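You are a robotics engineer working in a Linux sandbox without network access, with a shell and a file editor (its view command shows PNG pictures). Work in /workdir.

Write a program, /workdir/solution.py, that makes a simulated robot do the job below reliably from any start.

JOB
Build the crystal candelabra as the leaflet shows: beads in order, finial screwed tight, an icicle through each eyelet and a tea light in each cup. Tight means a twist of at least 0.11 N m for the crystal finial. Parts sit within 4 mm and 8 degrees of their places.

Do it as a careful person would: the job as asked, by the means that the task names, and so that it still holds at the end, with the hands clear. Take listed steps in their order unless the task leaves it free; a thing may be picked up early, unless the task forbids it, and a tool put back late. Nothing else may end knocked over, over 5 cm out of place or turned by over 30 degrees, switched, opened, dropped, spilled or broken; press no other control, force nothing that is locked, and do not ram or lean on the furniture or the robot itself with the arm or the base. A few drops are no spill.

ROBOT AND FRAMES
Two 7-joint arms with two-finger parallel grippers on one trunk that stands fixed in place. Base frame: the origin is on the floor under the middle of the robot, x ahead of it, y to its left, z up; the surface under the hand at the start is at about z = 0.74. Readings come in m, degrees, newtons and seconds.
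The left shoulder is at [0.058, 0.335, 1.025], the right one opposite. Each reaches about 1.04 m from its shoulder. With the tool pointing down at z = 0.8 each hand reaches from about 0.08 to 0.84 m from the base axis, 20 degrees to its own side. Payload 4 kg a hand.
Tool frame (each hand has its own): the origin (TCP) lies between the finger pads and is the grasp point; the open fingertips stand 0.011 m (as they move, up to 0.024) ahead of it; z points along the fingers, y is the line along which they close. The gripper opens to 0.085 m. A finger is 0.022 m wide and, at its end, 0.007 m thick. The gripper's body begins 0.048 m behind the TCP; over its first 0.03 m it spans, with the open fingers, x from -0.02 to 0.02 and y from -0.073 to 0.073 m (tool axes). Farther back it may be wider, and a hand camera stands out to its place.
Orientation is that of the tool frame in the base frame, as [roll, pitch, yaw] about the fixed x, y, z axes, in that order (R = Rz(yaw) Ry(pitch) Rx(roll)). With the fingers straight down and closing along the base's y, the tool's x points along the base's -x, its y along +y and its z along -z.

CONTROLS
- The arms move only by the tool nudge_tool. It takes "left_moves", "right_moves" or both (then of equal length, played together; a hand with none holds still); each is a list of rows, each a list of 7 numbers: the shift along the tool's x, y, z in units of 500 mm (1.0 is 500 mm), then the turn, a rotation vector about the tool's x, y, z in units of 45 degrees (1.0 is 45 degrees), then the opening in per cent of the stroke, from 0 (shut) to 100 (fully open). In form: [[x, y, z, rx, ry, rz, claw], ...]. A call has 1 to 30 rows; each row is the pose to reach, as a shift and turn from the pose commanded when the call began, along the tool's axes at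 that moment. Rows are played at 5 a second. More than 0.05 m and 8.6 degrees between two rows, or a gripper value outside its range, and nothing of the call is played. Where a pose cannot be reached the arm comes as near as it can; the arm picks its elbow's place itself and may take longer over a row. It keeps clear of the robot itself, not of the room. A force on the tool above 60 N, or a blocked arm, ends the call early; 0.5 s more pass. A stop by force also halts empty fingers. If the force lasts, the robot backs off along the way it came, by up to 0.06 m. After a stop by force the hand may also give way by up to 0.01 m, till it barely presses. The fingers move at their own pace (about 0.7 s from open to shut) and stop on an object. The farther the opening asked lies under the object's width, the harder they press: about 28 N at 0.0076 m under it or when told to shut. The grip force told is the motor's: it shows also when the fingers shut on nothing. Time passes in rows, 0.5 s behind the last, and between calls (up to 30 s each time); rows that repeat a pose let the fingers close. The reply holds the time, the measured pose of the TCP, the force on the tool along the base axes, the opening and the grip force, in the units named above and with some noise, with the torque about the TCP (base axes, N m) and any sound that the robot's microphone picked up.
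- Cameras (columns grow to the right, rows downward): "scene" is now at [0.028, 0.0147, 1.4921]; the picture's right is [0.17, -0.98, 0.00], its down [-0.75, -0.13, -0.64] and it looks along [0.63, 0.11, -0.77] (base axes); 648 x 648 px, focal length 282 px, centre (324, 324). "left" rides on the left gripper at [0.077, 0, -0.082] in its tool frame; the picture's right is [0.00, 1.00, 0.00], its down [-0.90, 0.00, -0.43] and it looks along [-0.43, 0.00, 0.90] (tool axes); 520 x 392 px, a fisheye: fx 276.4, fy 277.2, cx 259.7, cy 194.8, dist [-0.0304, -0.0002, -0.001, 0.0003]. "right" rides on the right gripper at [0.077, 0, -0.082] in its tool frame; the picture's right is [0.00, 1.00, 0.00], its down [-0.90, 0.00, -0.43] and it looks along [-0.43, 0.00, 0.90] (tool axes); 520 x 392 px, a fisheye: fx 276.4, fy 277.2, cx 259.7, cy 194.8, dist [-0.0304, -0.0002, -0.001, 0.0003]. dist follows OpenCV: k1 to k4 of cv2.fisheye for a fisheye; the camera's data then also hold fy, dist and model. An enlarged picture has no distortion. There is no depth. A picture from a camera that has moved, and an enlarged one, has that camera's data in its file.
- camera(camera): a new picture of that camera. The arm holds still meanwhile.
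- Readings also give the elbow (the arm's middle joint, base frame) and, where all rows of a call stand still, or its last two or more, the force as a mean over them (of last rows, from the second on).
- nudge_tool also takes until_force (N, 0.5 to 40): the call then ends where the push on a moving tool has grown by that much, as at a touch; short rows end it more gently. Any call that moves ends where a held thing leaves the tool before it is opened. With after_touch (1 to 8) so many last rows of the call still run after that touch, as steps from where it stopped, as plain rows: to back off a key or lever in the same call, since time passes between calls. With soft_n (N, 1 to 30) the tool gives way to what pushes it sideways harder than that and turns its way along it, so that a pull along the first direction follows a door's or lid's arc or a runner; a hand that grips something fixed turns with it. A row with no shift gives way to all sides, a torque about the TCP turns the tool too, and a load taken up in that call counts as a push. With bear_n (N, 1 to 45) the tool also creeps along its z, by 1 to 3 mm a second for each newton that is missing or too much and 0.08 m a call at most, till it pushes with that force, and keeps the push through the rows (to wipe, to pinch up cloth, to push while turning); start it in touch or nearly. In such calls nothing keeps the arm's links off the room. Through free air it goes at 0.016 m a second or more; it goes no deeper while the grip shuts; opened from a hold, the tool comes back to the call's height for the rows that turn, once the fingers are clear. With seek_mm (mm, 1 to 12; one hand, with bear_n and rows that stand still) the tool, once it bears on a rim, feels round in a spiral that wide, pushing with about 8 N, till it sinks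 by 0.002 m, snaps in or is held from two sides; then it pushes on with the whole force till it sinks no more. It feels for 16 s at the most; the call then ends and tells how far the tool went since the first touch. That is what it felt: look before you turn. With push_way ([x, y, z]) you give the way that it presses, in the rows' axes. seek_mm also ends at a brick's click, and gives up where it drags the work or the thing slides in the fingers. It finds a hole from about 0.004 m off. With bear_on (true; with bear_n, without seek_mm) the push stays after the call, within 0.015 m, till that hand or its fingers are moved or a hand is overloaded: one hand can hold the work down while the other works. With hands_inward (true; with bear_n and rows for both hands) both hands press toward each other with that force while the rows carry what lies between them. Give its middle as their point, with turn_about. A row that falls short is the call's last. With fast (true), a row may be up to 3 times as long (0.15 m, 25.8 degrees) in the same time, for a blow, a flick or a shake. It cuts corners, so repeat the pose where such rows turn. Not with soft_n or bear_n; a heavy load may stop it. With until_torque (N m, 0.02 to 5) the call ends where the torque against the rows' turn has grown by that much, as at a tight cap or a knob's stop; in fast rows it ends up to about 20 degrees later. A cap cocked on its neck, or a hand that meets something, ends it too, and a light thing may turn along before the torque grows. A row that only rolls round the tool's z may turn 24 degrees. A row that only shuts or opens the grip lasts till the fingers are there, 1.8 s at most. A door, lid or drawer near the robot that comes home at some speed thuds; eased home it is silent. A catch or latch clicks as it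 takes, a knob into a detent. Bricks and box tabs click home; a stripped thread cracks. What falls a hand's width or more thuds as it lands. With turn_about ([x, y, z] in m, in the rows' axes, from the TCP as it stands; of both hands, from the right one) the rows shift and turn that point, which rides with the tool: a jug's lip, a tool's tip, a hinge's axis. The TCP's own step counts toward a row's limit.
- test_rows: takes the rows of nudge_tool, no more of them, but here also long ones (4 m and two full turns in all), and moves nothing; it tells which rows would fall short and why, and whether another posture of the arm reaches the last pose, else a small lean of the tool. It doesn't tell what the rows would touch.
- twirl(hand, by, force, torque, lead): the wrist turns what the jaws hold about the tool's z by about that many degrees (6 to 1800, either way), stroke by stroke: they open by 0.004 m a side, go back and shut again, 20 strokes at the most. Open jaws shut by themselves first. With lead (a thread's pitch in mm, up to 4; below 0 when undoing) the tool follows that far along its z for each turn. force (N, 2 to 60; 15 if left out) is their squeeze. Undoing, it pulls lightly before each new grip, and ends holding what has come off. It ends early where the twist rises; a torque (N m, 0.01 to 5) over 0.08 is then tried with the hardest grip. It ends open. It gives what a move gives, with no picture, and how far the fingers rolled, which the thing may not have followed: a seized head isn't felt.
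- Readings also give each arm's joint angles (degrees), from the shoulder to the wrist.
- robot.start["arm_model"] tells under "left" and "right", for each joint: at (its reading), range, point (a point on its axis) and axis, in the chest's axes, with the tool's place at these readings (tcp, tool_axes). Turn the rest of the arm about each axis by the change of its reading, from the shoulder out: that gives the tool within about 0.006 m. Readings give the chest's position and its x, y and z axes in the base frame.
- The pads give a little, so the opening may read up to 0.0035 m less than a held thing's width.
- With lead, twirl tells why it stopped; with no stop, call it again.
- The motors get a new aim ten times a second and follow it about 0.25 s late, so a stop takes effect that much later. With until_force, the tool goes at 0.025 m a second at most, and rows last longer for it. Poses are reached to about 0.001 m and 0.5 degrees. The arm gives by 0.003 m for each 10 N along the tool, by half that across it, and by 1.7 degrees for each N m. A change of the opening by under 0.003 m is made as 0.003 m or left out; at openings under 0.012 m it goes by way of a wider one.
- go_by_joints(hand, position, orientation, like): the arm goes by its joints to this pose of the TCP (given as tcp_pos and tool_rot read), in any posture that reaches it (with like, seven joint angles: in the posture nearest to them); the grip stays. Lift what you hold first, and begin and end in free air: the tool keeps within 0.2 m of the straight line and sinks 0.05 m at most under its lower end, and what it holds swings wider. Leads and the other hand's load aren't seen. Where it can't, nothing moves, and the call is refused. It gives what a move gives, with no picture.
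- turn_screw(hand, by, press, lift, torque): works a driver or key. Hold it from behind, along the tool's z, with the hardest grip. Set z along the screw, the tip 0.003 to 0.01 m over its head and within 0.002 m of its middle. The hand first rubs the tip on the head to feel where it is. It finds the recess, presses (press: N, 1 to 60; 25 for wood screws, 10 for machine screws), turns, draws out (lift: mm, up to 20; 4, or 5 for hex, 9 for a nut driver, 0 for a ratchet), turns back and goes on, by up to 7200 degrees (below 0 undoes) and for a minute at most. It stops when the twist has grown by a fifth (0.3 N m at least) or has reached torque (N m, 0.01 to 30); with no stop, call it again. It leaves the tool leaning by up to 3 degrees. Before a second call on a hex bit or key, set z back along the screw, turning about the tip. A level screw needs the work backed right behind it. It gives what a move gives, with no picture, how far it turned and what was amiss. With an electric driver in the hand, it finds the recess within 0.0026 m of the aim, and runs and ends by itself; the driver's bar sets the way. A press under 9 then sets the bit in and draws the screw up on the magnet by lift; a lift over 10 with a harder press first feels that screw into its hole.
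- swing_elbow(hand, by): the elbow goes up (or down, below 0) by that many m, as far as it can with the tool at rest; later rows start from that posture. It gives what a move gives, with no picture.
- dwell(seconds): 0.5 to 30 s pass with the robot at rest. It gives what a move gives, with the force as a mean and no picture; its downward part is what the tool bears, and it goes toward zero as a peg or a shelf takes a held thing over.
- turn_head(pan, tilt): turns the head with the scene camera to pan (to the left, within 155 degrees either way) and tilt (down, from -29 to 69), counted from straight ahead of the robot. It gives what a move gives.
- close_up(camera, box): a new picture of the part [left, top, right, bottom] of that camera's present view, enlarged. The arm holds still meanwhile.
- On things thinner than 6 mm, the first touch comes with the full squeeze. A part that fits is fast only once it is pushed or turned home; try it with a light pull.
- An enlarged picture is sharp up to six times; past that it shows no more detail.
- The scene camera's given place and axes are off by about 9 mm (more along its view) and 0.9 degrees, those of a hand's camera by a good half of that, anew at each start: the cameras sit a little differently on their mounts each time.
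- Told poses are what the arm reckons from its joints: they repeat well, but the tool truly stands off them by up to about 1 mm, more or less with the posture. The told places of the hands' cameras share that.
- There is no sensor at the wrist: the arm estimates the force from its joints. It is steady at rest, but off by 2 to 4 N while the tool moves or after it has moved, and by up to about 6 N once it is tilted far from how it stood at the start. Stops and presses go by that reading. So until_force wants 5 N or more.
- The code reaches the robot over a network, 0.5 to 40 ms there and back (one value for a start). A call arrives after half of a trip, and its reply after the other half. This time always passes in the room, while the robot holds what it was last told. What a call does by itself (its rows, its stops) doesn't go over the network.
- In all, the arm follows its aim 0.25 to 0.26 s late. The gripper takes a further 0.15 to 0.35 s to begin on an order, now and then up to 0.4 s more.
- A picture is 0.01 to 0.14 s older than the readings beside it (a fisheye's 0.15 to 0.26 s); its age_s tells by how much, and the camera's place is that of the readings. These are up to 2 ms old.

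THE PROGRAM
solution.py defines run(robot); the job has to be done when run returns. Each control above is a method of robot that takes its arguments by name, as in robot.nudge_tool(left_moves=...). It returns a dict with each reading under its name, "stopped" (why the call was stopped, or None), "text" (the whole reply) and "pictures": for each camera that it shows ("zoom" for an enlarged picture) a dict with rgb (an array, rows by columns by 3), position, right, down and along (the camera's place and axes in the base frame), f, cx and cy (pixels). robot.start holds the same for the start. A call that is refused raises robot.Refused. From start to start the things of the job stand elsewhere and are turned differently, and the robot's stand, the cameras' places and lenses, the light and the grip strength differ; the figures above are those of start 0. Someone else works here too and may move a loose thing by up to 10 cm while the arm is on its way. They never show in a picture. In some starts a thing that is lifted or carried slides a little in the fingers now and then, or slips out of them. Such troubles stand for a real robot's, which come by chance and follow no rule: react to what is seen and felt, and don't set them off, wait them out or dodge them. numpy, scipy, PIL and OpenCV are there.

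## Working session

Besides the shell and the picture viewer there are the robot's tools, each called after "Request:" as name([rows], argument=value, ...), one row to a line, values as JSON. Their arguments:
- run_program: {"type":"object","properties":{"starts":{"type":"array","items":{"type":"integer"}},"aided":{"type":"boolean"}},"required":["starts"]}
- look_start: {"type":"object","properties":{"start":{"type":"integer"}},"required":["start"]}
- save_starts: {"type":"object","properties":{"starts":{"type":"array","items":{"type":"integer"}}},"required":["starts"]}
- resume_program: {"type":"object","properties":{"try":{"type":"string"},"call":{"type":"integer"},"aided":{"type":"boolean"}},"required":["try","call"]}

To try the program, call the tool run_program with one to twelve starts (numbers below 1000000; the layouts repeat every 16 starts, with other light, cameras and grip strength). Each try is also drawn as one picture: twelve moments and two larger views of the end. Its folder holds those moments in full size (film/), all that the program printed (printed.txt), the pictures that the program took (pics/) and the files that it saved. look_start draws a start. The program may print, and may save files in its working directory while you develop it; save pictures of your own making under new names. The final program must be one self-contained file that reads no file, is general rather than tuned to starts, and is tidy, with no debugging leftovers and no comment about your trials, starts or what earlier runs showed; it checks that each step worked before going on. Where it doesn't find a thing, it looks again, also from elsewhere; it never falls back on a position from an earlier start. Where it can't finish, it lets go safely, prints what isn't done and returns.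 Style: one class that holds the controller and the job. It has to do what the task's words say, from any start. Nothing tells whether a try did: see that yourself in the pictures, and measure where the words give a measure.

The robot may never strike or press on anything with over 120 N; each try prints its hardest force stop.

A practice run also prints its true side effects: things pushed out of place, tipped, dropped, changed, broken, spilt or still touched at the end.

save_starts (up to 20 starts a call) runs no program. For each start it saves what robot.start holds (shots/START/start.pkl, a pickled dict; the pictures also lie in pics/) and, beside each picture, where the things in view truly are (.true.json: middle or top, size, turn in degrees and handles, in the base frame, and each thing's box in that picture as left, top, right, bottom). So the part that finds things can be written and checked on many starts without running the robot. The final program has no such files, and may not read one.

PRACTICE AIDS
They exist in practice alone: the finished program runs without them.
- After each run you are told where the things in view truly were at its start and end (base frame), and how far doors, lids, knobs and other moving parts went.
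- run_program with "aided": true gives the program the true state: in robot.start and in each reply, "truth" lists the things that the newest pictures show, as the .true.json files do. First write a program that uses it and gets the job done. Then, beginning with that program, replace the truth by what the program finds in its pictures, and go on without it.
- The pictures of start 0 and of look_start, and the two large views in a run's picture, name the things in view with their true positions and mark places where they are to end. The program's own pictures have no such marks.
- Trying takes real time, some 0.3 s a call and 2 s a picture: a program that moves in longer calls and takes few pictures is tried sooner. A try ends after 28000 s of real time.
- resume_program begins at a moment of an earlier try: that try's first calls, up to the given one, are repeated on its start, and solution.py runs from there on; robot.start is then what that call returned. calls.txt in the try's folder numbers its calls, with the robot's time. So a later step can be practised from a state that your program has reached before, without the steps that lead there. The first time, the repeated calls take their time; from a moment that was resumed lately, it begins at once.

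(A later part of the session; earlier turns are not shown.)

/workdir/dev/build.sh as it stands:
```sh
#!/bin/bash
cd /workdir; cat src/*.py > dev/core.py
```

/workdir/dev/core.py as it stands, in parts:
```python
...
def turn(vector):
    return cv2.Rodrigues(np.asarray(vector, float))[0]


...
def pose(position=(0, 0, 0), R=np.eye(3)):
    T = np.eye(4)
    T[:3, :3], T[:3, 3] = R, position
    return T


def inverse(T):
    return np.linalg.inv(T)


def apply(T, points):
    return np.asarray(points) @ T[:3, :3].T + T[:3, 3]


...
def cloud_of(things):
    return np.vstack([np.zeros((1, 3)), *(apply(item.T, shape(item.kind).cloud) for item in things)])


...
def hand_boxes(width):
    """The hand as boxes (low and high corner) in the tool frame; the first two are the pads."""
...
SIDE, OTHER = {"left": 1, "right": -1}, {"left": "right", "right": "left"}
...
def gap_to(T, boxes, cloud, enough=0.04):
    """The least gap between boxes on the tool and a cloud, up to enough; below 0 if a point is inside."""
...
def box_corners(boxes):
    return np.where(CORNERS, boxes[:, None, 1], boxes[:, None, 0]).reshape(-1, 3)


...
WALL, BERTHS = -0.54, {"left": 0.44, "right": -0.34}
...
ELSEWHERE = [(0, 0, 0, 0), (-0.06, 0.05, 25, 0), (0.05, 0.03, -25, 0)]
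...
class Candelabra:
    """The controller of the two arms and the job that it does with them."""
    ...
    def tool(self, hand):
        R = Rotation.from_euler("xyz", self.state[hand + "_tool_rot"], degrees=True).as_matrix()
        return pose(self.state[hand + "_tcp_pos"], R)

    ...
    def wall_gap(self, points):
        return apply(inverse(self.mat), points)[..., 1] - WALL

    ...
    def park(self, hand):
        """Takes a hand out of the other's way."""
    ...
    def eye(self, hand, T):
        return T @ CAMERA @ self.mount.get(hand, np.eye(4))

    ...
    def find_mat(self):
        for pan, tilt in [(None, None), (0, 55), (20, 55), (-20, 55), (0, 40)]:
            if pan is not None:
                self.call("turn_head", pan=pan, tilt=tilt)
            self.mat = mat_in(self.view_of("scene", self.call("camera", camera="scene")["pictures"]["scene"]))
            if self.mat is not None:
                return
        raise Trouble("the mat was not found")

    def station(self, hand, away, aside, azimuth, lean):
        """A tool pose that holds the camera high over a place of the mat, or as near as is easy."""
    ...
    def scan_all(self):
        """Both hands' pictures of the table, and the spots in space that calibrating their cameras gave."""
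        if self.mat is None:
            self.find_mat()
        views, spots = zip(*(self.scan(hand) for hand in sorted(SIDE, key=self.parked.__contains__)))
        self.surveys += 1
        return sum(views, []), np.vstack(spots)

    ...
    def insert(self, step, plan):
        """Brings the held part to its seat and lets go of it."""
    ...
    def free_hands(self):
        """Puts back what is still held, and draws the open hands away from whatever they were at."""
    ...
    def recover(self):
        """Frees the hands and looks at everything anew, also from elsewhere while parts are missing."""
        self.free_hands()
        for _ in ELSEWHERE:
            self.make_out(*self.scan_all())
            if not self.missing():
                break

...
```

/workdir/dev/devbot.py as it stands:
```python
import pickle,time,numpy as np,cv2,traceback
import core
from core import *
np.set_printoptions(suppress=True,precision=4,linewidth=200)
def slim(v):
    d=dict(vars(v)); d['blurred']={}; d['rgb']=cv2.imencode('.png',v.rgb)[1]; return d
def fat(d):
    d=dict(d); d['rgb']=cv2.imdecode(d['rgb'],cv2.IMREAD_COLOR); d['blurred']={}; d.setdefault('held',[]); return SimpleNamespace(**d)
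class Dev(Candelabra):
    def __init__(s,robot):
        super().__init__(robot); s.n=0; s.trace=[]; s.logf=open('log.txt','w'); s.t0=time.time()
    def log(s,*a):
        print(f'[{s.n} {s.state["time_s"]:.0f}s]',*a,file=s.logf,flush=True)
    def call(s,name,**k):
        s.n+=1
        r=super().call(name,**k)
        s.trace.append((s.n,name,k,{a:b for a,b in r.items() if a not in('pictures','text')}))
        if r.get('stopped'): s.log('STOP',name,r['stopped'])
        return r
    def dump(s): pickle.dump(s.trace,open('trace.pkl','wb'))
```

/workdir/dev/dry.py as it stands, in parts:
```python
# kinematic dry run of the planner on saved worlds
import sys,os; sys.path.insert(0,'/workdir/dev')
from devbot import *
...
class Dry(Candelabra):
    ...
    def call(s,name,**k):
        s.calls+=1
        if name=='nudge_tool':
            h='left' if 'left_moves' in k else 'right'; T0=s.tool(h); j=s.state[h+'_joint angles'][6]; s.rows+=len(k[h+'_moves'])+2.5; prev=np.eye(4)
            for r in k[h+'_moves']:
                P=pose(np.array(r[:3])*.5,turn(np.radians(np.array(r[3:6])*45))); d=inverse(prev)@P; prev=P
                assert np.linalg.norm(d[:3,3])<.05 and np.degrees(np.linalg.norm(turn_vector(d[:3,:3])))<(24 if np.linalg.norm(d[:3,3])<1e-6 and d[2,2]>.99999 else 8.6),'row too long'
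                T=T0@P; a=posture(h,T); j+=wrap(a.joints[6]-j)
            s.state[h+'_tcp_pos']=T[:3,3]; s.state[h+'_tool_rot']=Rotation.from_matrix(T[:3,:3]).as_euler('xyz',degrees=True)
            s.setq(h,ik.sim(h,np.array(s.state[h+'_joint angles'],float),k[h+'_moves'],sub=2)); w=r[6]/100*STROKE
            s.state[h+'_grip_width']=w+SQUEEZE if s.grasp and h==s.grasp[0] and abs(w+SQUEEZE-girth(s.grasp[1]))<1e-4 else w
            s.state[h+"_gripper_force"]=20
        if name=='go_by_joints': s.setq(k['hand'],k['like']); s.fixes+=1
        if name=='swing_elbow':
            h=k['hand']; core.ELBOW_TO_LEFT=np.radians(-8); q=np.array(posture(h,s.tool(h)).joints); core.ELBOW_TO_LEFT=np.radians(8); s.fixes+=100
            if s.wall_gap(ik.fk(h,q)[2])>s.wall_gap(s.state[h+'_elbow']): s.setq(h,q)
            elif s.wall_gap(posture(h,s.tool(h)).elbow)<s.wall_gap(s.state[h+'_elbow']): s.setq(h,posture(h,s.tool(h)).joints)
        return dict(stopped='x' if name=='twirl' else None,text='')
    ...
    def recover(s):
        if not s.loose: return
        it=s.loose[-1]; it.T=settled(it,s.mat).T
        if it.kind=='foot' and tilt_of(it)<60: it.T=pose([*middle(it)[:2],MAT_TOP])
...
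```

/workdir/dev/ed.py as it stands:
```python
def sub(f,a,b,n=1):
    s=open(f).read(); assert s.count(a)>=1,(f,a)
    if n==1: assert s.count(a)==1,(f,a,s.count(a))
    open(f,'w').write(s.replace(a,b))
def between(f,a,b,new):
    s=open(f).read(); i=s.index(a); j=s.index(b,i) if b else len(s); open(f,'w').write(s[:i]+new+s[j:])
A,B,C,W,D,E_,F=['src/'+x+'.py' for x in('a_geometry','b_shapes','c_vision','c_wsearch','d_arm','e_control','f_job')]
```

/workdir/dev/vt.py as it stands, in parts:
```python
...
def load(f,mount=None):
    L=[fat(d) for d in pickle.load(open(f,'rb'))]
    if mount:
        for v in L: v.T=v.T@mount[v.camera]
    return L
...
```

Request:
run_program(starts=[112,113,114,115,116,117])

```text
start 112: the program ran to its end; ended at 1345 s after 984 calls; force stops 0; side effects: none; picture: runs/041_start112/film.png
truly, at the start (base frame, m): candelabra base middle [0.586, 0.063, 0.84], turned -88.0 degrees; silver stem foot middle [0.73, 0.079, 0.76], turned 65.0 degrees; teal crystal bead middle [0.432, -0.057, 0.762], turned -127.0 degrees; rhinestone spacer middle [0.649, -0.032, 0.753], turned 116.0 degrees; clear crystal ball middle [0.729, -0.246, 0.767], turned 61.0 degrees; rhinestone spacer middle [0.411, 0.073, 0.753], turned 153.0 degrees; candelabra crown middle [0.614, 0.319, 0.757], turned -88.0 degrees; teal crystal bead middle [0.665, -0.304, 0.762], turned -38.0 degrees; crystal peg cup middle [0.406, -0.186, 0.757], turned 114.0 degrees; gold tea light middle [0.383, 0.277, 0.764], turned -176.0 degrees; teal icicle middle [0.555, 0.175, 0.787], turned -88.0 degrees; crystal peg cup middle [0.575, -0.214, 0.765], turned 150.0 degrees; gold tea light middle [0.471, 0.258, 0.767], turned 94.0 degrees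; teal icicle middle [0.597, 0.176, 0.787], turned -88.0 degrees; crystal peg cup middle [0.569, -0.111, 0.765], turned 148.0 degrees; gold tea light middle [0.433, 0.503, 0.759], turned 141.0 degrees
truly, at the end (base frame, m): candelabra base middle [0.586, 0.063, 0.84], turned -89.0 degrees; silver stem foot middle [0.587, 0.063, 0.774], turned 51.0 degrees; teal crystal bead middle [0.586, 0.063, 0.905], turned -58.0 degrees; rhinestone spacer middle [0.586, 0.063, 0.82], turned 115.0 degrees; clear crystal ball middle [0.587, 0.062, 0.844], turned 90.0 degrees; rhinestone spacer middle [0.587, 0.063, 0.868], turned -178.0 degrees; candelabra crown middle [0.586, 0.062, 0.882], turned -89.0 degrees; teal crystal bead middle [0.585, 0.063, 0.801], turned 11.0 degrees; crystal peg cup middle [0.508, 0.061, 0.893], turned -164.0 degrees; gold tea light middle [0.588, -0.015, 0.92], turned -95.0 degrees; teal icicle middle [0.643, 0.008, 0.865], turned -94.0 degrees; crystal peg cup middle [0.585, 0.14, 0.893], turned 91.0 degrees; gold tea light middle [0.664, 0.064, 0.92], turned 85.0 degrees; teal icicle middle [0.532, 0.006, 0.865], turned -109.0 degrees; crystal peg cup middle [0.664, 0.063, 0.893], turned -112.0 degrees; gold tea light middle [0.586, 0.14, 0.92], turned 113.0 degrees
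Looking again: the finial is not where it was
The candelabra is built.

start 113: the program ran to its end; ended at 1412 s after 1097 calls; force stops 0; side effects: none; picture: runs/041_start113/film.png
truly, at the start (base frame, m): candelabra base middle [0.62, -0.063, 0.84], turned -94.0 degrees; silver stem foot middle [0.659, -0.283, 0.761], turned 12.0 degrees; teal crystal bead middle [0.688, -0.422, 0.762], turned 37.0 degrees; rhinestone spacer middle [0.751, -0.051, 0.753], turned 104.0 degrees; clear crystal ball middle [0.71, -0.358, 0.767], turned 154.0 degrees; rhinestone spacer middle [0.436, -0.39, 0.753], turned 29.0 degrees; candelabra crown middle [0.678, 0.259, 0.757], turned 166.0 degrees; teal crystal bead middle [0.578, -0.244, 0.762], turned 8.0 degrees; crystal peg cup middle [0.434, -0.223, 0.765], turned -149.0 degrees; gold tea light middle [0.518, 0.028, 0.767], turned -98.0 degrees; teal icicle middle [0.6, 0.051, 0.787], turned -94.0 degrees; crystal peg cup middle [0.462, -0.329, 0.762], turned -44.0 degrees; gold tea light middle [0.519, 0.082, 0.767], turned -100.0 degrees; teal icicle middle [0.642, 0.048, 0.787], turned -94.0 degrees; crystal peg cup middle [0.47, -0.103, 0.765], turned 175.0 degrees; gold tea light middle [0.517, 0.338, 0.764], turned -136.0 degrees
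truly, at the end (base frame, m): candelabra base middle [0.62, -0.064, 0.84], turned -94.0 degrees; silver stem foot middle [0.619, -0.065, 0.774], turned 161.0 degrees; teal crystal bead middle [0.62, -0.064, 0.801], turned 75.0 degrees; rhinestone spacer middle [0.62, -0.064, 0.868], turned 104.0 degrees; clear crystal ball middle [0.62, -0.064, 0.844], turned -177.0 degrees; rhinestone spacer middle [0.62, -0.064, 0.82], turned 83.0 degrees; candelabra crown middle [0.62, -0.064, 0.882], turned 85.0 degrees; teal crystal bead middle [0.62, -0.064, 0.905], turned 19.0 degrees; crystal peg cup middle [0.627, 0.014, 0.893], turned 115.0 degrees; gold tea light middle [0.613, -0.142, 0.92], turned -107.0 degrees; teal icicle middle [0.68, -0.014, 0.865], turned -19.0 degrees; crystal peg cup middle [0.613, -0.142, 0.893], turned -117.0 degrees; gold tea light middle [0.698, -0.07, 0.92], turned -25.0 degrees; teal icicle middle [0.57, -0.005, 0.865], turned -79.0 degrees; crystal peg cup middle [0.697, -0.071, 0.893], turned 169.0 degrees; gold tea light middle [0.628, 0.014, 0.92], turned 166.0 degrees
Looking again: the icicle is not in its place
Looking again: the cup is not where it was
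The candelabra is built.

start 114: the program crashed; ended at 0 s after 0 calls; force stops 0; side effects: none; picture: runs/041_start114/film.png
truly, at the start (base frame, m): candelabra base middle [0.621, -0.029, 0.84], turned -77.0 degrees; silver stem foot middle [0.79, -0.217, 0.761], turned 38.0 degrees; teal crystal bead middle [0.539, -0.069, 0.762], turned -78.0 degrees; rhinestone spacer middle [0.774, -0.084, 0.753], turned -57.0 degrees; clear crystal ball middle [0.778, -0.3, 0.767], turned -77.0 degrees; rhinestone spacer middle [0.667, -0.332, 0.753], turned 14.0 degrees; candelabra crown middle [0.596, 0.227, 0.757], turned -77.0 degrees; teal crystal bead middle [0.543, -0.437, 0.762], turned 160.0 degrees; crystal peg cup middle [0.553, -0.329, 0.765], turned 13.0 degrees; gold tea light middle [0.383, 0.147, 0.765], turned -6.0 degrees; teal icicle middle [0.567, 0.074, 0.787], turned -77.0 degrees; crystal peg cup middle [0.777, -0.379, 0.765], turned -175.0 degrees; gold tea light middle [0.423, 0.313, 0.767], turned 109.0 degrees; teal icicle middle [0.608, 0.084, 0.787], turned -77.0 degrees; crystal peg cup middle [0.482, -0.115, 0.765], turned 122.0 degrees; gold tea light middle [0.416, 0.063, 0.767], turned 114.0 degrees
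truly, at the end (base frame, m): candelabra base middle [0.621, -0.029, 0.84], turned -77.0 degrees; silver stem foot middle [0.79, -0.217, 0.761], turned 38.0 degrees; teal crystal bead middle [0.539, -0.069, 0.762], turned -78.0 degrees; rhinestone spacer middle [0.774, -0.084, 0.753], turned -57.0 degrees; clear crystal ball middle [0.778, -0.3, 0.767], turned -77.0 degrees; rhinestone spacer middle [0.667, -0.332, 0.753], turned 14.0 degrees; candelabra crown middle [0.596, 0.227, 0.757], turned -77.0 degrees; teal crystal bead middle [0.543, -0.437, 0.762], turned 160.0 degrees; crystal peg cup middle [0.553, -0.329, 0.765], turned 13.0 degrees; gold tea light middle [0.383, 0.147, 0.765], turned -6.0 degrees; teal icicle middle [0.567, 0.074, 0.787], turned -77.0 degrees; crystal peg cup middle [0.777, -0.379, 0.765], turned -175.0 degrees; gold tea light middle [0.423, 0.313, 0.767], turned 109.0 degrees; teal icicle middle [0.608, 0.084, 0.787], turned -77.0 degrees; crystal peg cup middle [0.482, -0.115, 0.765], turned 122.0 degrees; gold tea light middle [0.416, 0.063, 0.767], turned 114.0 degrees
Looking again: 0-dimensional array given. Array must be at least two-dimensional
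Looking again: 0-dimensional array given. Array must be at least two-dimensional
Looking again: 0-dimensional array given. Array must be at least two-dimensional
Looking again: 0-dimensional array given. Array must be at least two-dimensional
Looking again: 0-dimensional array given. Array must be at least two-dimensional
Looking again: 0-dimensional array given. Array must be at least two-dimensional
Looking again: 0-dimensional array given. Array must be at least two-dimensional
Looking again: 0-dimensional array given. Array must be at least two-dimensional
Traceback (most recent call last):
  File "solution.py", line 2124, in run
    Candelabra(robot).run()
    ~~~~~~~~~~~~~~~~~~~~~^^
  File "solution.py", line 2119, in run
    action()
    ~~~~~~^^
  File "solution.py", line 2117, in <lambda>
    for action in (self.free_hands, lambda: self.park("left"), lambda: self.park("right")):
                                            ~~~~~~~~~^^^^^^^^
  File "solution.py", line 1361, in park
    options = np.array([pose(self.berth(hand), tool_turn(azimuth)) for azimuth in range(0, 360, 15)])
                             ~~~~~~~~~~^^^^^^
  File "solution.py", line 1252, in berth
    return np.array([shoulder(hand)[0] + 0.42, apply(self.mat, [0, BERTHS[hand], 0])[1], 1.05])
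                                               ~~~~~^^^^^^^^^^^^^^^^^^^^^^^^^^^^^^^^
  File "solution.py", line 72, in apply
    return np.asarray(points) @ T[:3, :3].T + T[:3, 3]
                                ~^^^^^^^^
TypeError: 'NoneType' object is not subscriptable

start 115: the program ran to its end; ended at 1308 s after 904 calls; force stops 0; side effects: none; picture: runs/041_start115/film.png
truly, at the start (base frame, m): candelabra base middle [0.635, 0.001, 0.84], turned 84.0 degrees; silver stem foot middle [0.701, -0.116, 0.761], turned -91.0 degrees; teal crystal bead middle [0.477, 0.116, 0.762], turned -155.0 degrees; rhinestone spacer middle [0.729, 0.024, 0.753], turned -76.0 degrees; clear crystal ball middle [0.731, -0.181, 0.767], turned 150.0 degrees; rhinestone spacer middle [0.691, -0.273, 0.753], turned 169.0 degrees; candelabra crown middle [0.651, 0.395, 0.757], turned 87.0 degrees; teal crystal bead middle [0.455, -0.091, 0.762], turned -9.0 degrees; crystal peg cup middle [0.477, 0.028, 0.762], turned 20.0 degrees; gold tea light middle [0.423, 0.278, 0.764], turned -101.0 degrees; teal icicle middle [0.587, 0.204, 0.787], turned -91.0 degrees; crystal peg cup middle [0.622, -0.179, 0.765], turned -72.0 degrees; gold tea light middle [0.426, 0.467, 0.764], turned 116.0 degrees; teal icicle middle [0.629, 0.203, 0.787], turned -91.0 degrees; crystal peg cup middle [0.446, -0.212, 0.765], turned -27.0 degrees; gold tea light middle [0.522, 0.189, 0.767], turned 66.0 degrees
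truly, at the end (base frame, m): candelabra base middle [0.635, 0.002, 0.84], turned 84.0 degrees; silver stem foot middle [0.635, 0.002, 0.774], turned -52.0 degrees; teal crystal bead middle [0.636, 0.002, 0.801], turned 154.0 degrees; rhinestone spacer middle [0.636, 0.002, 0.868], turned -81.0 degrees; clear crystal ball middle [0.636, 0.002, 0.844], turned 159.0 degrees; rhinestone spacer middle [0.635, 0.001, 0.82], turned -163.0 degrees; candelabra crown middle [0.636, 0.002, 0.882], turned 84.0 degrees; teal crystal bead middle [0.636, 0.002, 0.905], turned 80.0 degrees; crystal peg cup middle [0.627, -0.076, 0.893], turned -34.0 degrees; gold tea light middle [0.558, 0.011, 0.92], turned -24.0 degrees; teal icicle middle [0.575, -0.047, 0.865], turned -106.0 degrees; crystal peg cup middle [0.713, -0.006, 0.893], turned 25.0 degrees; gold tea light middle [0.627, -0.076, 0.92], turned 54.0 degrees; teal icicle middle [0.685, -0.058, 0.865], turned -163.0 degrees; crystal peg cup middle [0.558, 0.01, 0.893], turned -4.0 degrees; gold tea light middle [0.714, -0.006, 0.92], turned 56.0 degrees
The candelabra is built.

start 116: the program ran to its end; ended at 1322 s after 914 calls; force stops 0; side effects: none; picture: runs/041_start116/film.png
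truly, at the start (base frame, m): candelabra base middle [0.497, 0.143, 0.84], turned -77.0 degrees; silver stem foot middle [0.58, 0.208, 0.761], turned -169.0 degrees; teal crystal bead middle [0.581, -0.108, 0.762], turned -150.0 degrees; rhinestone spacer middle [0.618, 0.105, 0.753], turned 64.0 degrees; clear crystal ball middle [0.778, -0.126, 0.759], turned -140.0 degrees; rhinestone spacer middle [0.404, 0.102, 0.753], turned -104.0 degrees; candelabra crown middle [0.455, 0.426, 0.757], turned -94.0 degrees; teal crystal bead middle [0.563, -0.041, 0.762], turned -125.0 degrees; crystal peg cup middle [0.489, -0.048, 0.765], turned -7.0 degrees; gold tea light middle [0.308, 0.384, 0.767], turned -62.0 degrees; teal icicle middle [0.444, 0.246, 0.787], turned -77.0 degrees; crystal peg cup middle [0.366, 0.094, 0.765], turned 104.0 degrees; gold tea light middle [0.25, 0.486, 0.765], turned -145.0 degrees; teal icicle middle [0.485, 0.256, 0.787], turned -77.0 degrees; crystal peg cup middle [0.419, -0.222, 0.765], turned -150.0 degrees; gold tea light middle [0.277, 0.227, 0.764], turned 26.0 degrees
truly, at the end (base frame, m): candelabra base middle [0.498, 0.143, 0.84], turned -80.0 degrees; silver stem foot middle [0.498, 0.142, 0.774], turned -142.0 degrees; teal crystal bead middle [0.498, 0.143, 0.905], turned -126.0 degrees; rhinestone spacer middle [0.499, 0.143, 0.82], turned 62.0 degrees; clear crystal ball middle [0.497, 0.143, 0.844], turned -116.0 degrees; rhinestone spacer middle [0.498, 0.143, 0.868], turned -94.0 degrees; candelabra crown middle [0.498, 0.143, 0.882], turned -81.0 degrees; teal crystal bead middle [0.499, 0.143, 0.801], turned -127.0 degrees; crystal peg cup middle [0.421, 0.132, 0.893], turned 15.0 degrees; gold tea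 light middle [0.487, 0.22, 0.92], turned -82.0 degrees; teal icicle middle [0.562, 0.097, 0.865], turned -91.0 degrees; crystal peg cup middle [0.575, 0.155, 0.893], turned 89.0 degrees; gold tea light middle [0.576, 0.155, 0.92], turned 128.0 degrees; teal icicle middle [0.453, 0.08, 0.865], turned -94.0 degrees; crystal peg cup middle [0.51, 0.066, 0.893], turned -108.0 degrees; gold tea light middle [0.51, 0.066, 0.92], turned 108.0 degrees
The candelabra is built.

start 117: the program ran to its end; ended at 1256 s after 874 calls; force stops 0; side effects: none; picture: runs/041_start117/film.png
truly, at the start (base frame, m): candelabra base middle [0.636, -0.022, 0.84], turned -84.0 degrees; silver stem foot middle [0.742, -0.048, 0.761], turned 98.0 degrees; teal crystal bead middle [0.445, -0.238, 0.762], turned -6.0 degrees; rhinestone spacer middle [0.737, 0.017, 0.753], turned -119.0 degrees; clear crystal ball middle [0.685, -0.267, 0.767], turned -166.0 degrees; rhinestone spacer middle [0.708, -0.387, 0.753], turned -14.0 degrees; candelabra crown middle [0.628, 0.242, 0.757], turned -86.0 degrees; teal crystal bead middle [0.434, -0.028, 0.762], turned 171.0 degrees; crystal peg cup middle [0.489, -0.382, 0.765], turned -41.0 degrees; gold tea light middle [0.446, 0.203, 0.767], turned -60.0 degrees; teal icicle middle [0.574, 0.096, 0.787], turned -86.0 degrees; crystal peg cup middle [0.583, -0.203, 0.762], turned -166.0 degrees; gold tea light middle [0.41, 0.322, 0.767], turned 174.0 degrees; teal icicle middle [0.616, 0.099, 0.787], turned -86.0 degrees; crystal peg cup middle [0.444, -0.14, 0.765], turned -11.0 degrees; gold tea light middle [0.479, 0.367, 0.765], turned -163.0 degrees
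truly, at the end (base frame, m): candelabra base middle [0.636, -0.023, 0.84], turned -86.0 degrees; silver stem foot middle [0.637, -0.023, 0.774], turned 163.0 degrees; teal crystal bead middle [0.636, -0.023, 0.905], turned -100.0 degrees; rhinestone spacer middle [0.636, -0.022, 0.868], turned -120.0 degrees; clear crystal ball middle [0.636, -0.023, 0.844], turned -144.0 degrees; rhinestone spacer middle [0.636, -0.022, 0.82], turned 36.0 degrees; candelabra crown middle [0.636, -0.022, 0.882], turned -176.0 degrees; teal crystal bead middle [0.636, -0.022, 0.801], turned 163.0 degrees; crystal peg cup middle [0.558, -0.027, 0.893], turned -3.0 degrees; gold tea light middle [0.631, 0.055, 0.92], turned -59.0 degrees; teal icicle middle [0.578, 0.029, 0.865], turned -84.0 degrees; crystal peg cup middle [0.641, -0.1, 0.893], turned 136.0 degrees; gold tea light middle [0.642, -0.1, 0.92], turned -108.0 degrees; teal icicle middle [0.585, -0.081, 0.865], turned -121.0 degrees; crystal peg cup middle [0.631, 0.055, 0.893], turned -141.0 degrees; gold tea light middle [0.558, -0.027, 0.92], turned 122.0 degrees
The candelabra is built.
```

Request:
save_starts(starts=[114,3000,3001,3002,3003,3004,3005,3006,3007,3008,3009,3010,3011,3012,3013,3014,3015,3018,3034,3050])

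```text
shots/114: start.pkl, pics/000_scene.true.json, pics/000_right.true.json, pics/000_left.true.json
shots/3000: start.pkl, pics/000_scene.true.json, pics/000_right.true.json, pics/000_left.true.json
shots/3001: start.pkl, pics/000_scene.true.json, pics/000_right.true.json, pics/000_left.true.json
shots/3002: start.pkl, pics/000_scene.true.json, pics/000_right.true.json, pics/000_left.true.json
shots/3003: start.pkl, pics/000_scene.true.json, pics/000_right.true.json, pics/000_left.true.json
shots/3004: start.pkl, pics/000_scene.true.json, pics/000_right.true.json, pics/000_left.true.json
shots/3005: start.pkl, pics/000_scene.true.json, pics/000_right.true.json, pics/000_left.true.json
shots/3006: start.pkl, pics/000_scene.true.json, pics/000_right.true.json, pics/000_left.true.json
shots/3007: start.pkl, pics/000_scene.true.json, pics/000_right.true.json, pics/000_left.true.json
shots/3008: start.pkl, pics/000_scene.true.json, pics/000_right.true.json, pics/000_left.true.json
shots/3009: start.pkl, pics/000_scene.true.json, pics/000_right.true.json, pics/000_left.true.json
shots/3010: start.pkl, pics/000_scene.true.json, pics/000_right.true.json, pics/000_left.true.json
shots/3011: start.pkl, pics/000_scene.true.json, pics/000_right.true.json, pics/000_left.true.json
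shots/3012: start.pkl, pics/000_scene.true.json, pics/000_right.true.json, pics/000_left.true.json
shots/3013: start.pkl, pics/000_scene.true.json, pics/000_right.true.json, pics/000_left.true.json
shots/3014: start.pkl, pics/000_scene.true.json, pics/000_right.true.json, pics/000_left.true.json
shots/3015: start.pkl, pics/000_scene.true.json, pics/000_right.true.json, pics/000_left.true.json
shots/3018: start.pkl, pics/000_scene.true.json, pics/000_right.true.json, pics/000_left.true.json
shots/3034: start.pkl, pics/000_scene.true.json, pics/000_right.true.json, pics/000_left.true.json
shots/3050: start.pkl, pics/000_scene.true.json, pics/000_right.true.json, pics/000_left.true.json
```

```bash
cd /workdir; python - <<'E'
import pickle,glob,numpy as np
ns=sorted(int(p.split('/')[1]) for p in glob.glob('shots/*/start.pkl'))
for n in sorted(ns,key=lambda n:(n%16,n)):
    s=pickle.load(open(f'shots/{n}/start.pkl','rb'))
    print(n%16,n,*[f"{np.round(s[h+'_tcp_pos'],3).tolist()} {np.round(s[h+'_tool_rot']).astype(int).tolist()}" for h in('left','right')],s['head pan, tilt'],s['chest position'][2])
E
```

```text
0 0 [0.505, 0.201, 1.055] [-180, 0, 180] [0.442, -0.129, 1.051] [-180, 0, -180] [9.9, 50.0] 1.0249
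0 2000 [0.472, 0.27, 1.078] [-180, 0, -180] [0.438, -0.141, 1.099] [180, 0, 180] [11.5, 59.2] 1.0247
0 2016 [0.434, 0.151, 1.066] [180, 0, 180] [0.516, -0.17, 1.02] [-180, 0, -180] [9.5, 50.8] 1.0246
0 2032 [0.432, 0.157, 1.054] [-180, 0, 180] [0.512, -0.181, 1.044] [180, 0, 180] [12.0, 58.2] 1.0248
0 3008 [0.409, 0.21, 1.089] [180, 0, 180] [0.433, -0.154, 1.098] [180, 0, -180] [13.9, 62.0] 1.0248
1 1 [0.537, 0.088, 1.0] [-180, 0, 180] [0.508, -0.367, 1.01] [180, 0, 180] [2.4, 53.3] 1.025
1 2001 [0.374, 0.043, 1.04] [-180, 0, 180] [0.525, -0.34, 1.009] [-180, 0, -180] [-3.8, 52.4] 1.0249
1 2017 [0.45, 0.094, 1.03] [180, 0, 180] [0.445, -0.312, 1.096] [-180, 0, 180] [-7.9, 50.6] 1.0248
1 2033 [0.447, 0.109, 1.088] [180, 0, 180] [0.509, -0.347, 1.004] [180, 0, -180] [-2.8, 50.6] 1.0249
1 3009 [0.375, 0.026, 1.016] [180, 0, -180] [0.426, -0.337, 1.082] [180, 0, 180] [-6.0, 58.2] 1.0247
2 2 [0.525, 0.142, 1.015] [180, 0, -180] [0.492, -0.318, 1.047] [-180, 0, 180] [-2.4, 54.6] 1.0248
2 114 [0.446, 0.112, 1.052] [-180, 0, -180] [0.487, -0.241, 1.0] [-180, 0, 180] [-2.5, 46.8] 1.0249
2 2002 [0.513, 0.179, 1.034] [180, 0, 180] [0.459, -0.292, 1.045] [180, 0, 180] [-6.3, 44.9] 1.0247
2 2018 [0.531, 0.113, 1.018] [180, 0, 180] [0.488, -0.238, 1.057] [180, 0, 180] [-7.3, 52.1] 1.0247
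2 2034 [0.516, 0.169, 0.996] [180, 0, -180] [0.47, -0.274, 1.027] [180, 0, 180] [-1.8, 49.1] 1.0249
2 3010 [0.43, 0.162, 1.075] [-180, 0, 180] [0.403, -0.223, 1.097] [180, 0, -180] [-0.9, 52.3] 1.0248
3 3 [0.476, 0.264, 0.999] [180, 0, 180] [0.438, -0.138, 1.095] [180, 0, -180] [11.6, 52.1] 1.0246
3 19 [0.477, 0.261, 1.096] [-180, 0, -180] [0.442, -0.13, 1.092] [-180, 0, 180] [10.0, 58.9] 1.0248
3 35 [0.493, 0.229, 1.02] [-180, 0, 180] [0.522, -0.15, 1.014] [180, 0, 180] [15.5, 53.1] 1.0248
3 2003 [0.464, 0.283, 1.039] [180, 0, -180] [0.493, -0.23, 1.063] [-180, 0, 180] [12.0, 52.6] 1.0248
3 2019 [0.482, 0.252, 1.046] [-180, 0, 180] [0.427, -0.17, 1.096] [-180, 0, -180] [11.4, 52.8] 1.0248
3 2035 [0.504, 0.205, 1.048] [180, 0, -180] [0.442, -0.13, 1.103] [180, 0, -180] [11.0, 47.2] 1.0246
3 3011 [0.464, 0.282, 1.094] [180, 0, -180] [0.513, -0.179, 1.026] [-180, 0, -180] [10.2, 59.8] 1.0249
4 4 [0.55, 0.426, 1.022] [180, 0, 180] [0.454, -0.077, 1.08] [180, 0, -180] [17.6, 57.9] 1.0248
4 68 [0.448, 0.31, 1.056] [180, 0, 180] [0.446, -0.111, 1.074] [-180, 0, -180] [17.1, 58.2] 1.0249
4 2004 [0.462, 0.287, 1.017] [180, 0, -180] [0.375, -0.024, 1.045] [180, 0, -180] [18.1, 59.3] 1.0248
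4 2020 [0.521, 0.327, 0.994] [-180, 0, -180] [0.448, -0.102, 1.071] [180, 0, -180] [19.1, 58.0] 1.0249
4 2036 [0.483, 0.448, 1.039] [180, 0, -180] [0.449, -0.099, 1.073] [-180, 0, -180] [17.5, 52.7] 1.0248
4 3012 [0.483, 0.333, 1.077] [180, 0, -180] [0.375, -0.027, 1.013] [180, 0, 180] [16.2, 59.4] 1.0247
5 5 [0.438, 0.14, 1.073] [-180, 0, -180] [0.47, -0.273, 1.074] [180, 0, -180] [-1.5, 45.7] 1.0248
5 21 [0.434, 0.153, 1.076] [180, 0, 180] [0.501, -0.366, 1.076] [180, 0, 180] [1.6, 55.2] 1.0249
5 37 [0.454, 0.075, 1.082] [-180, 0, 180] [0.475, -0.264, 1.066] [180, 0, -180] [-0.1, 57.8] 1.0247
5 2005 [0.526, 0.135, 1.008] [-180, 0, -180] [0.488, -0.241, 1.071] [180, 0, 180] [-3.3, 45.0] 1.0247
5 2021 [0.524, 0.144, 1.031] [180, 0, -180] [0.494, -0.335, 1.014] [180, 0, 180] [4.3, 52.9] 1.0247
5 2037 [0.438, 0.14, 1.092] [-180, 0, -180] [0.484, -0.248, 1.009] [-180, 0, -180] [-1.8, 55.3] 1.0249
5 3013 [0.527, 0.132, 1.022] [-180, 0, -180] [0.498, -0.38, 1.009] [-180, 0, -180] [1.1, 43.6] 1.0249
6 6 [0.437, 0.141, 1.056] [-180, 0, -180] [0.498, -0.307, 1.048] [-180, 0, 180] [0.9, 63.6] 1.0248
6 2006 [0.523, 0.147, 1.024] [-180, 0, 180] [0.457, -0.294, 1.1] [-180, 0, 180] [3.9, 57.9] 1.0247
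6 2022 [0.439, 0.139, 1.098] [180, 0, 180] [0.504, -0.286, 1.034] [180, 0, 180] [3.2, 52.2] 1.0249
6 2038 [0.513, 0.18, 0.999] [180, 0, 180] [0.469, -0.275, 1.038] [180, 0, 180] [2.4, 57.7] 1.025
6 3014 [0.518, 0.168, 1.007] [-180, 0, -180] [0.453, -0.3, 1.099] [180, 0, 180] [2.5, 62.4] 1.0248
7 7 [0.447, 0.11, 1.057] [180, 0, 180] [0.572, -0.368, 1.002] [180, 0, -180] [2.3, 60.0] 1.025
7 2007 [0.5, 0.213, 1.02] [180, 0, 180] [0.406, -0.215, 1.096] [180, 0, -180] [-1.5, 62.1] 1.0248
7 2023 [0.504, 0.203, 0.994] [-180, 0, -180] [0.499, -0.217, 1.01] [180, 0, 180] [0.3, 56.8] 1.0248
7 2039 [0.446, 0.113, 1.05] [-180, 0, -180] [0.477, -0.261, 1.048] [-180, 0, 180] [2.8, 61.5] 1.0249
7 3015 [0.442, 0.127, 1.051] [180, 0, 180] [0.488, -0.24, 1.069] [180, 0, 180] [-3.0, 65.2] 1.0247
8 8 [0.518, 0.164, 1.02] [180, 0, -180] [0.43, -0.163, 1.092] [180, 0, -180] [11.9, 48.8] 1.0246
8 2008 [0.434, 0.153, 1.07] [180, 0, -180] [0.514, -0.176, 1.01] [180, 0, -180] [10.4, 54.5] 1.0249
8 2024 [0.505, 0.203, 1.01] [-180, 0, -180] [0.484, -0.247, 0.996] [-180, 0, -180] [10.0, 47.0] 1.0249
8 3000 [0.503, 0.206, 1.026] [-180, 0, -180] [0.422, -0.181, 1.073] [180, 0, -180] [12.5, 54.7] 1.0249
9 9 [0.447, 0.11, 1.065] [-180, 0, -180] [0.481, -0.254, 1.034] [180, 0, 180] [-2.3, 45.9] 1.0247
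9 2009 [0.45, 0.096, 1.077] [180, 0, -180] [0.48, -0.252, 1.021] [-180, 0, -180] [-1.7, 54.3] 1.0248
9 2025 [0.446, 0.11, 1.052] [-180, 0, -180] [0.462, -0.286, 1.026] [180, 0, 180] [-1.2, 55.2] 1.0248
9 3001 [0.45, 0.095, 1.064] [180, 0, -180] [0.413, -0.202, 1.091] [180, 0, 180] [-6.6, 48.7] 1.0248
10 10 [0.485, 0.246, 1.014] [180, 0, -180] [0.527, -0.129, 1.008] [180, 0, -180] [18.3, 57.0] 1.0248
10 2010 [0.456, 0.297, 1.077] [-180, 0, -180] [0.518, -0.166, 1.016] [-180, 0, 180] [20.9, 62.2] 1.0249
10 2026 [0.468, 0.276, 1.038] [180, 0, -180] [0.436, -0.146, 1.082] [-180, 0, -180] [18.5, 54.1] 1.0247
10 3002 [0.483, 0.249, 1.045] [-180, 0, -180] [0.511, -0.186, 1.038] [180, 0, 180] [19.8, 53.6] 1.0247
10 3018 [0.464, 0.284, 1.07] [-180, 0, -180] [0.519, -0.163, 1.032] [-180, 0, 180] [15.0, 48.0] 1.0249
10 3034 [0.476, 0.263, 1.045] [-180, 0, -180] [0.509, -0.191, 1.009] [-180, 0, -180] [21.4, 50.7] 1.0248
10 3050 [0.516, 0.26, 1.018] [-180, 0, -180] [0.437, -0.144, 1.092] [180, 0, -180] [19.4, 50.6] 1.0248
11 11 [0.513, 0.18, 1.008] [180, 0, -180] [0.534, -0.359, 1.035] [180, 0, 180] [-0.9, 59.7] 1.0247
11 107 [0.44, 0.134, 1.098] [180, 0, 180] [0.487, -0.241, 1.061] [-180, 0, -180] [-2.9, 57.1] 1.0248
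11 2011 [0.514, 0.176, 1.033] [180, 0, -180] [0.562, -0.358, 0.996] [180, 0, -180] [4.1, 64.4] 1.0247
11 2027 [0.512, 0.181, 1.011] [-180, 0, 180] [0.466, -0.279, 1.082] [180, 0, -180] [-0.9, 64.5] 1.0247
11 3003 [0.432, 0.156, 1.096] [-180, 0, -180] [0.522, -0.348, 1.025] [180, 0, 180] [1.0, 58.9] 1.0248
12 12 [0.501, 0.212, 0.997] [180, 0, -180] [0.5, -0.214, 1.018] [-180, 0, -180] [-3.2, 49.4] 1.0249
12 2012 [0.523, 0.146, 1.016] [180, 0, 180] [0.499, -0.216, 1.051] [-180, 0, 180] [-4.0, 54.5] 1.025
12 2028 [0.505, 0.201, 1.008] [180, 0, 180] [0.43, -0.163, 1.054] [-180, 0, -180] [-3.8, 48.5] 1.0249
12 3004 [0.522, 0.151, 0.999] [-180, 0, 180] [0.487, -0.241, 1.007] [-180, 0, 180] [-8.5, 49.4] 1.0248
13 13 [0.439, 0.136, 1.082] [-180, 0, 180] [0.408, -0.212, 1.084] [180, 0, 180] [0.7, 57.2] 1.0248
13 2013 [0.454, 0.075, 1.048] [-180, 0, -180] [0.539, -0.35, 1.007] [180, 0, -180] [-1.1, 51.6] 1.025
13 2029 [0.439, 0.137, 1.073] [180, 0, -180] [0.406, -0.214, 1.095] [-180, 0, 180] [-0.1, 61.7] 1.0248
13 3005 [0.53, 0.119, 1.028] [-180, 0, -180] [0.444, -0.314, 1.082] [180, 0, -180] [-0.7, 51.7] 1.0248
14 14 [0.479, 0.256, 1.063] [180, 0, 180] [0.439, -0.137, 1.064] [180, 0, 180] [8.7, 60.7] 1.0248
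14 2014 [0.506, 0.196, 0.995] [-180, 0, 180] [0.486, -0.243, 0.993] [180, 0, 180] [3.9, 50.9] 1.0248
14 2030 [0.431, 0.162, 1.081] [-180, 0, -180] [0.512, -0.182, 1.022] [180, 0, -180] [5.8, 64.2] 1.0249
14 3006 [0.472, 0.269, 1.018] [-180, 0, -180] [0.514, -0.177, 1.015] [180, 0, 180] [10.0, 49.5] 1.0247
15 15 [0.454, 0.071, 1.03] [-180, 0, -180] [0.44, -0.373, 1.061] [-180, 0, -180] [-13.6, 47.6] 1.0248
15 2015 [0.453, 0.077, 1.101] [-180, 0, 180] [0.474, -0.4, 1.011] [180, 0, -180] [-9.5, 54.3] 1.0248
15 2031 [0.45, 0.094, 1.034] [180, 0, -180] [0.485, -0.398, 1.039] [-180, 0, -180] [-11.4, 60.0] 1.0248
15 3007 [0.448, 0.1, 1.034] [-180, 0, 180] [0.452, -0.301, 1.082] [180, 0, 180] [-7.5, 57.8] 1.0247
```

```bash
cd /workdir; cat > /tmp/e1.py <<'E'
import sys; sys.path.insert(0,'/workdir/dev')
from ed import *
sub(E_,'''        if self.mat is None:
            self.find_mat()
        views, spots = zip''','''        views, spots = zip''')
sub(F,'''        self.free_hands()
        for _ in ELSEWHERE:''','''        if self.mat is None:
            self.find_mat()
        self.free_hands()
        for _ in ELSEWHERE:''')
sub(F,'''        for action in (self.free_hands, lambda: self.park("left"), lambda: self.park("right")):
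            with suppress(*setbacks):
                action()
''','''        if self.mat is not None:
            for action in (self.free_hands, lambda: self.park("left"), lambda: self.park("right")):
                with suppress(*setbacks):
                    action()
''')
E
python /tmp/e1.py; bash dev/build.sh
cat > dev/drystart.py <<'E'
# start-up (mat, freeing the hands, first scan) on every saved start
from dry import *
import glob
core.mounting_error=lambda w:(np.eye(4),np.zeros((200,3)))
class S(Dry):
    def __init__(s,n):
        s.st=pickle.load(open(f'/workdir/shots/{n}/start.pkl','rb')); Candelabra.__init__(s,SimpleNamespace(start=s.st,Refused=Refused)); s.rows=s.calls=s.looks=s.heads=s.wide=0; s.grasp=None
        w=pickle.load(open(f'/workdir/dev/world{n%16}.pkl','rb')); s.w=w; b=w['built']; s.true=cloud_of(w['scenery']+w['loose']+(b if isinstance(b,list) else list(b.values()))).astype(np.float32); s.least=1; s.apart=1
    def call(s,name,**k):
        if name=='camera': s.wide+=k['camera']!='scene'; return s.st
        s.heads+=name=='turn_head'
        if name=='nudge_tool':
            h='left' if 'left_moves' in k else 'right'
            for r in k[h+'_moves']:
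                T=s.tool(h)@pose(np.array(r[:3])*.5,turn(np.radians(np.array(r[3:6])*45))); s.least=min(s.least,gap_to(T,hand_boxes(.085),s.true,.06))
                o=apply(s.tool(OTHER[h]),box_corners(hand_boxes(.085))).astype(np.float32); s.apart=min(s.apart,gap_to(T,hand_boxes(.085),o,.2))
        return super().call(name,**k)
    def zoom(s,*a): s.looks+=1; return SimpleNamespace(T=np.eye(4))
    def make_out(s,*a): pass
    def missing(s): return False
ns=sorted(int(p.split('/')[-2]) for p in glob.glob('/workdir/shots/*/start.pkl')); ns=[n for n in ns if n>=int(os.environ.get('FROM',0))]
for n in ns[int(sys.argv[1])::2]:
    c=S(n); e=''
    try: Candelabra.recover(c)
    except Exception as x: e=repr(x)
    d=(c.mat-c.w['mat'])[:2,3]*1e3 if c.mat is not None else [999,999]
    print(n%16,n,f'mat {np.hypot(*d):.0f} heads {c.heads} stations {c.wide} looks {c.looks} least {c.least*1e3:.0f} apart {c.apart*1e3:.0f} wall {c.mingap*1e3:.0f}',e,flush=True)
E
python dev/drystart.py 0 > o1.txt 2>&1 & python dev/drystart.py 1 > o2.txt 2>&1; wait; cat o1.txt o2.txt | sort -n | awk '{k=$1; n[k]++; if($4>m[k])m[k]=$4; h[k]+=$6; if(!(k in s)||$8<s[k])s[k]=$8; if(!(k in l)||$12<l[k])l[k]=$12; if(!(k in a)||$14<a[k])a[k]=$14; if(!(k in w)||$16<w[k])w[k]=$16; if(NF!=16)print} END{for(k=0;k<16;k++)print k,"n",n[k],"mat",m[k],"heads",h[k],"stations",s[k],"least",l[k],"apart",a[k],"wall",w[k]}'
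```

```text
0 n 5 mat 26 heads 0 stations 14 least 60 apart 183 wall 218
1 n 5 mat 25 heads 0 stations 14 least 60 apart 182 wall 138
2 n 6 mat 22 heads 0 stations 14 least 60 apart 171 wall 202
3 n 7 mat 20 heads 0 stations 14 least 60 apart 189 wall 109
4 n 6 mat 22 heads 0 stations 14 least 60 apart 163 wall 162
5 n 7 mat 33 heads 0 stations 14 least 60 apart 182 wall 149
6 n 5 mat 36 heads 0 stations 14 least 60 apart 177 wall 156
7 n 5 mat 31 heads 0 stations 14 least 60 apart 176 wall 119
8 n 4 mat 41 heads 0 stations 14 least 60 apart 174 wall 120
9 n 4 mat 18 heads 0 stations 14 least 60 apart 164 wall 115
10 n 7 mat 35 heads 0 stations 14 least 60 apart 159 wall 187
11 n 5 mat 19 heads 0 stations 14 least 60 apart 181 wall 127
12 n 4 mat 26 heads 0 stations 14 least 60 apart 183 wall 96
13 n 4 mat 25 heads 0 stations 14 least 60 apart 189 wall 135
14 n 4 mat 16 heads 0 stations 14 least 60 apart 177 wall 18
15 n 4 mat 27 heads 0 stations 14 least 60 apart 176 wall 166
```

```bash
cd /workdir; cat o1.txt o2.txt | grep -E "^(14|12) "; python - <<'E'
import sys; sys.path.insert(0,'dev')
from dry import *
import glob
r=[]
for p in glob.glob('shots/*/start.pkl'):
    n=int(p.split('/')[1]); s=pickle.load(open(p,'rb')); w=pickle.load(open(f'dev/world{n%16}.pkl','rb'))
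    r.append((round(apply(inverse(w['mat']),s['right_elbow'])[1]-WALL,3),n,s['right_joint angles'],s['right_elbow']))
for x in sorted(r)[:8]: print(x)
J={h:np.array([pickle.load(open(p,'rb'))[h+'_joint angles'] for p in glob.glob('shots/*/start.pkl')]) for h in SIDE}
for h in J: print(h,J[h].min(0),J[h].max(0))
E
```

```text
12 12 mat 12 heads 0 stations 14 looks 82 least 60 apart 187 wall 96 
14 14 mat 16 heads 0 stations 14 looks 82 least 60 apart 177 wall 188 
12 2012 mat 11 heads 0 stations 14 looks 82 least 60 apart 186 wall 105 
14 2014 mat 2 heads 0 stations 14 looks 82 least 60 apart 177 wall 18 
12 2028 mat 9 heads 0 stations 14 looks 82 least 60 apart 188 wall 209 
14 2030 mat 15 heads 0 stations 14 looks 82 least 60 apart 177 wall 190 
12 3004 mat 26 heads 0 stations 14 looks 82 least 60 apart 183 wall 150 
14 3006 mat 8 heads 0 stations 14 looks 82 least 60 apart 177 wall 176 
(np.float64(0.01), 3005, [-49.3, 29.5, -82.8, 87.1, 29.2, 89.0, 147.0], [0.1831, -0.49, 1.3941])
(np.float64(0.011), 6, [-39.8, 39.4, -80.7, 82.6, 38.8, 89.8, 141.6], [0.255, -0.506, 1.3539])
(np.float64(0.018), 2014, [-30.8, 38.0, -72.5, 90.7, 36.9, 78.6, 134.2], [0.2739, -0.469, 1.3601])
(np.float64(0.019), 2022, [-36.3, 40.8, -79.7, 83.1, 40.0, 88.5, 138.5], [0.2711, -0.4991, 1.3468])
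(np.float64(0.02), 2038, [-39.4, 37.0, -82.0, 88.9, 36.7, 86.0, 136.4], [0.2449, -0.4961, 1.3651])
(np.float64(0.027), 2027, [-38.4, 29.0, -74.1, 82.7, 27.9, 88.7, 145.7], [0.2101, -0.461, 1.3959])
(np.float64(0.045), 2025, [-42.4, 39.5, -86.0, 91.9, 39.6, 85.9, 134.2], [0.247, -0.5148, 1.3528])
(np.float64(0.045), 3007, [-46.2, 33.4, -86.2, 85.6, 33.2, 91.5, 141.7], [0.2081, -0.501, 1.3799])
left [ -45.1  -41.   -89.3   69.2  -27.3   71.8 -153.8] [133.9  42.9  83.9  93.8  43.   95.1 166.5]
right [ -56.7   15.2  -88.8   72.7  -35.3   71.6 -154.2] [ 50.3  40.8  81.1  94.1  40.   91.5 150.6]
```

```bash
cd /workdir; cat > /tmp/e1.py <<'E'
import sys; sys.path.insert(0,'/workdir/dev')
from ed import *
sub(F,'''            self.find_mat()
        self.free_hands()
''','''            self.find_mat()
        else:
            self.free_hands()
''')
E
python /tmp/e1.py; bash dev/build.sh
cat > solution.py <<'E'
import sys; sys.path.insert(0,'/workdir/dev')
from core import *
class S(Candelabra):
    n=0; least=1
    def call(s,name,**k):
        r=super().call(name,**k); s.n+=1
        if s.mat is not None:
            g=s.wall_gap(s.state['right_elbow']); s.least=min(s.least,g)
            if s.n<6 or r.get('stopped') or name in('swing_elbow','go_by_joints'): print(s.n,name,[x for x in k if 'moves' in x],k.get('hand'),f'{g:.3f}',r.get('stopped'))
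        return r
def run(robot):
    c=S(robot); c.recover(); print('missing',dict(c.missing()),'surveys',c.surveys,f'least {c.least:.3f}')
E
python - <<'E'
import pickle,glob
for p in glob.glob('shots/*/start.pkl'):
    s=pickle.load(open(p,'rb'))
    if s['left_joint angles'][0]>70 or abs(s['left_joint angles'][6])>155 or s['left_joint angles'][1]<10: print(p,s['left_joint angles'],s['left_elbow'])
E
```

```text
shots/2020/start.pkl [-25.4, 28.7, -40.4, 85.8, 19.1, 72.4, 162.7] [0.2361, 0.4222, 1.3959]
shots/3006/start.pkl [-10.1, 18.3, -24.7, 91.7, 7.9, 71.8, 164.0] [0.1859, 0.3579, 1.425]
shots/3018/start.pkl [133.9, -41.0, 83.9, 88.4, 40.9, 95.1, 132.5] [0.2559, 0.518, 1.347]
shots/2026/start.pkl [-15.4, 17.7, -30.7, 89.7, 9.2, 75.1, 163.4] [0.1781, 0.3691, 1.4269]
shots/2003/start.pkl [-15.1, 16.6, -28.7, 90.4, 8.2, 75.1, 165.3] [0.172, 0.3668, 1.4291]
shots/3011/start.pkl [-14.1, 15.1, -27.8, 82.0, 7.0, 84.7, 166.5] [0.162, 0.3619, 1.4318]
```

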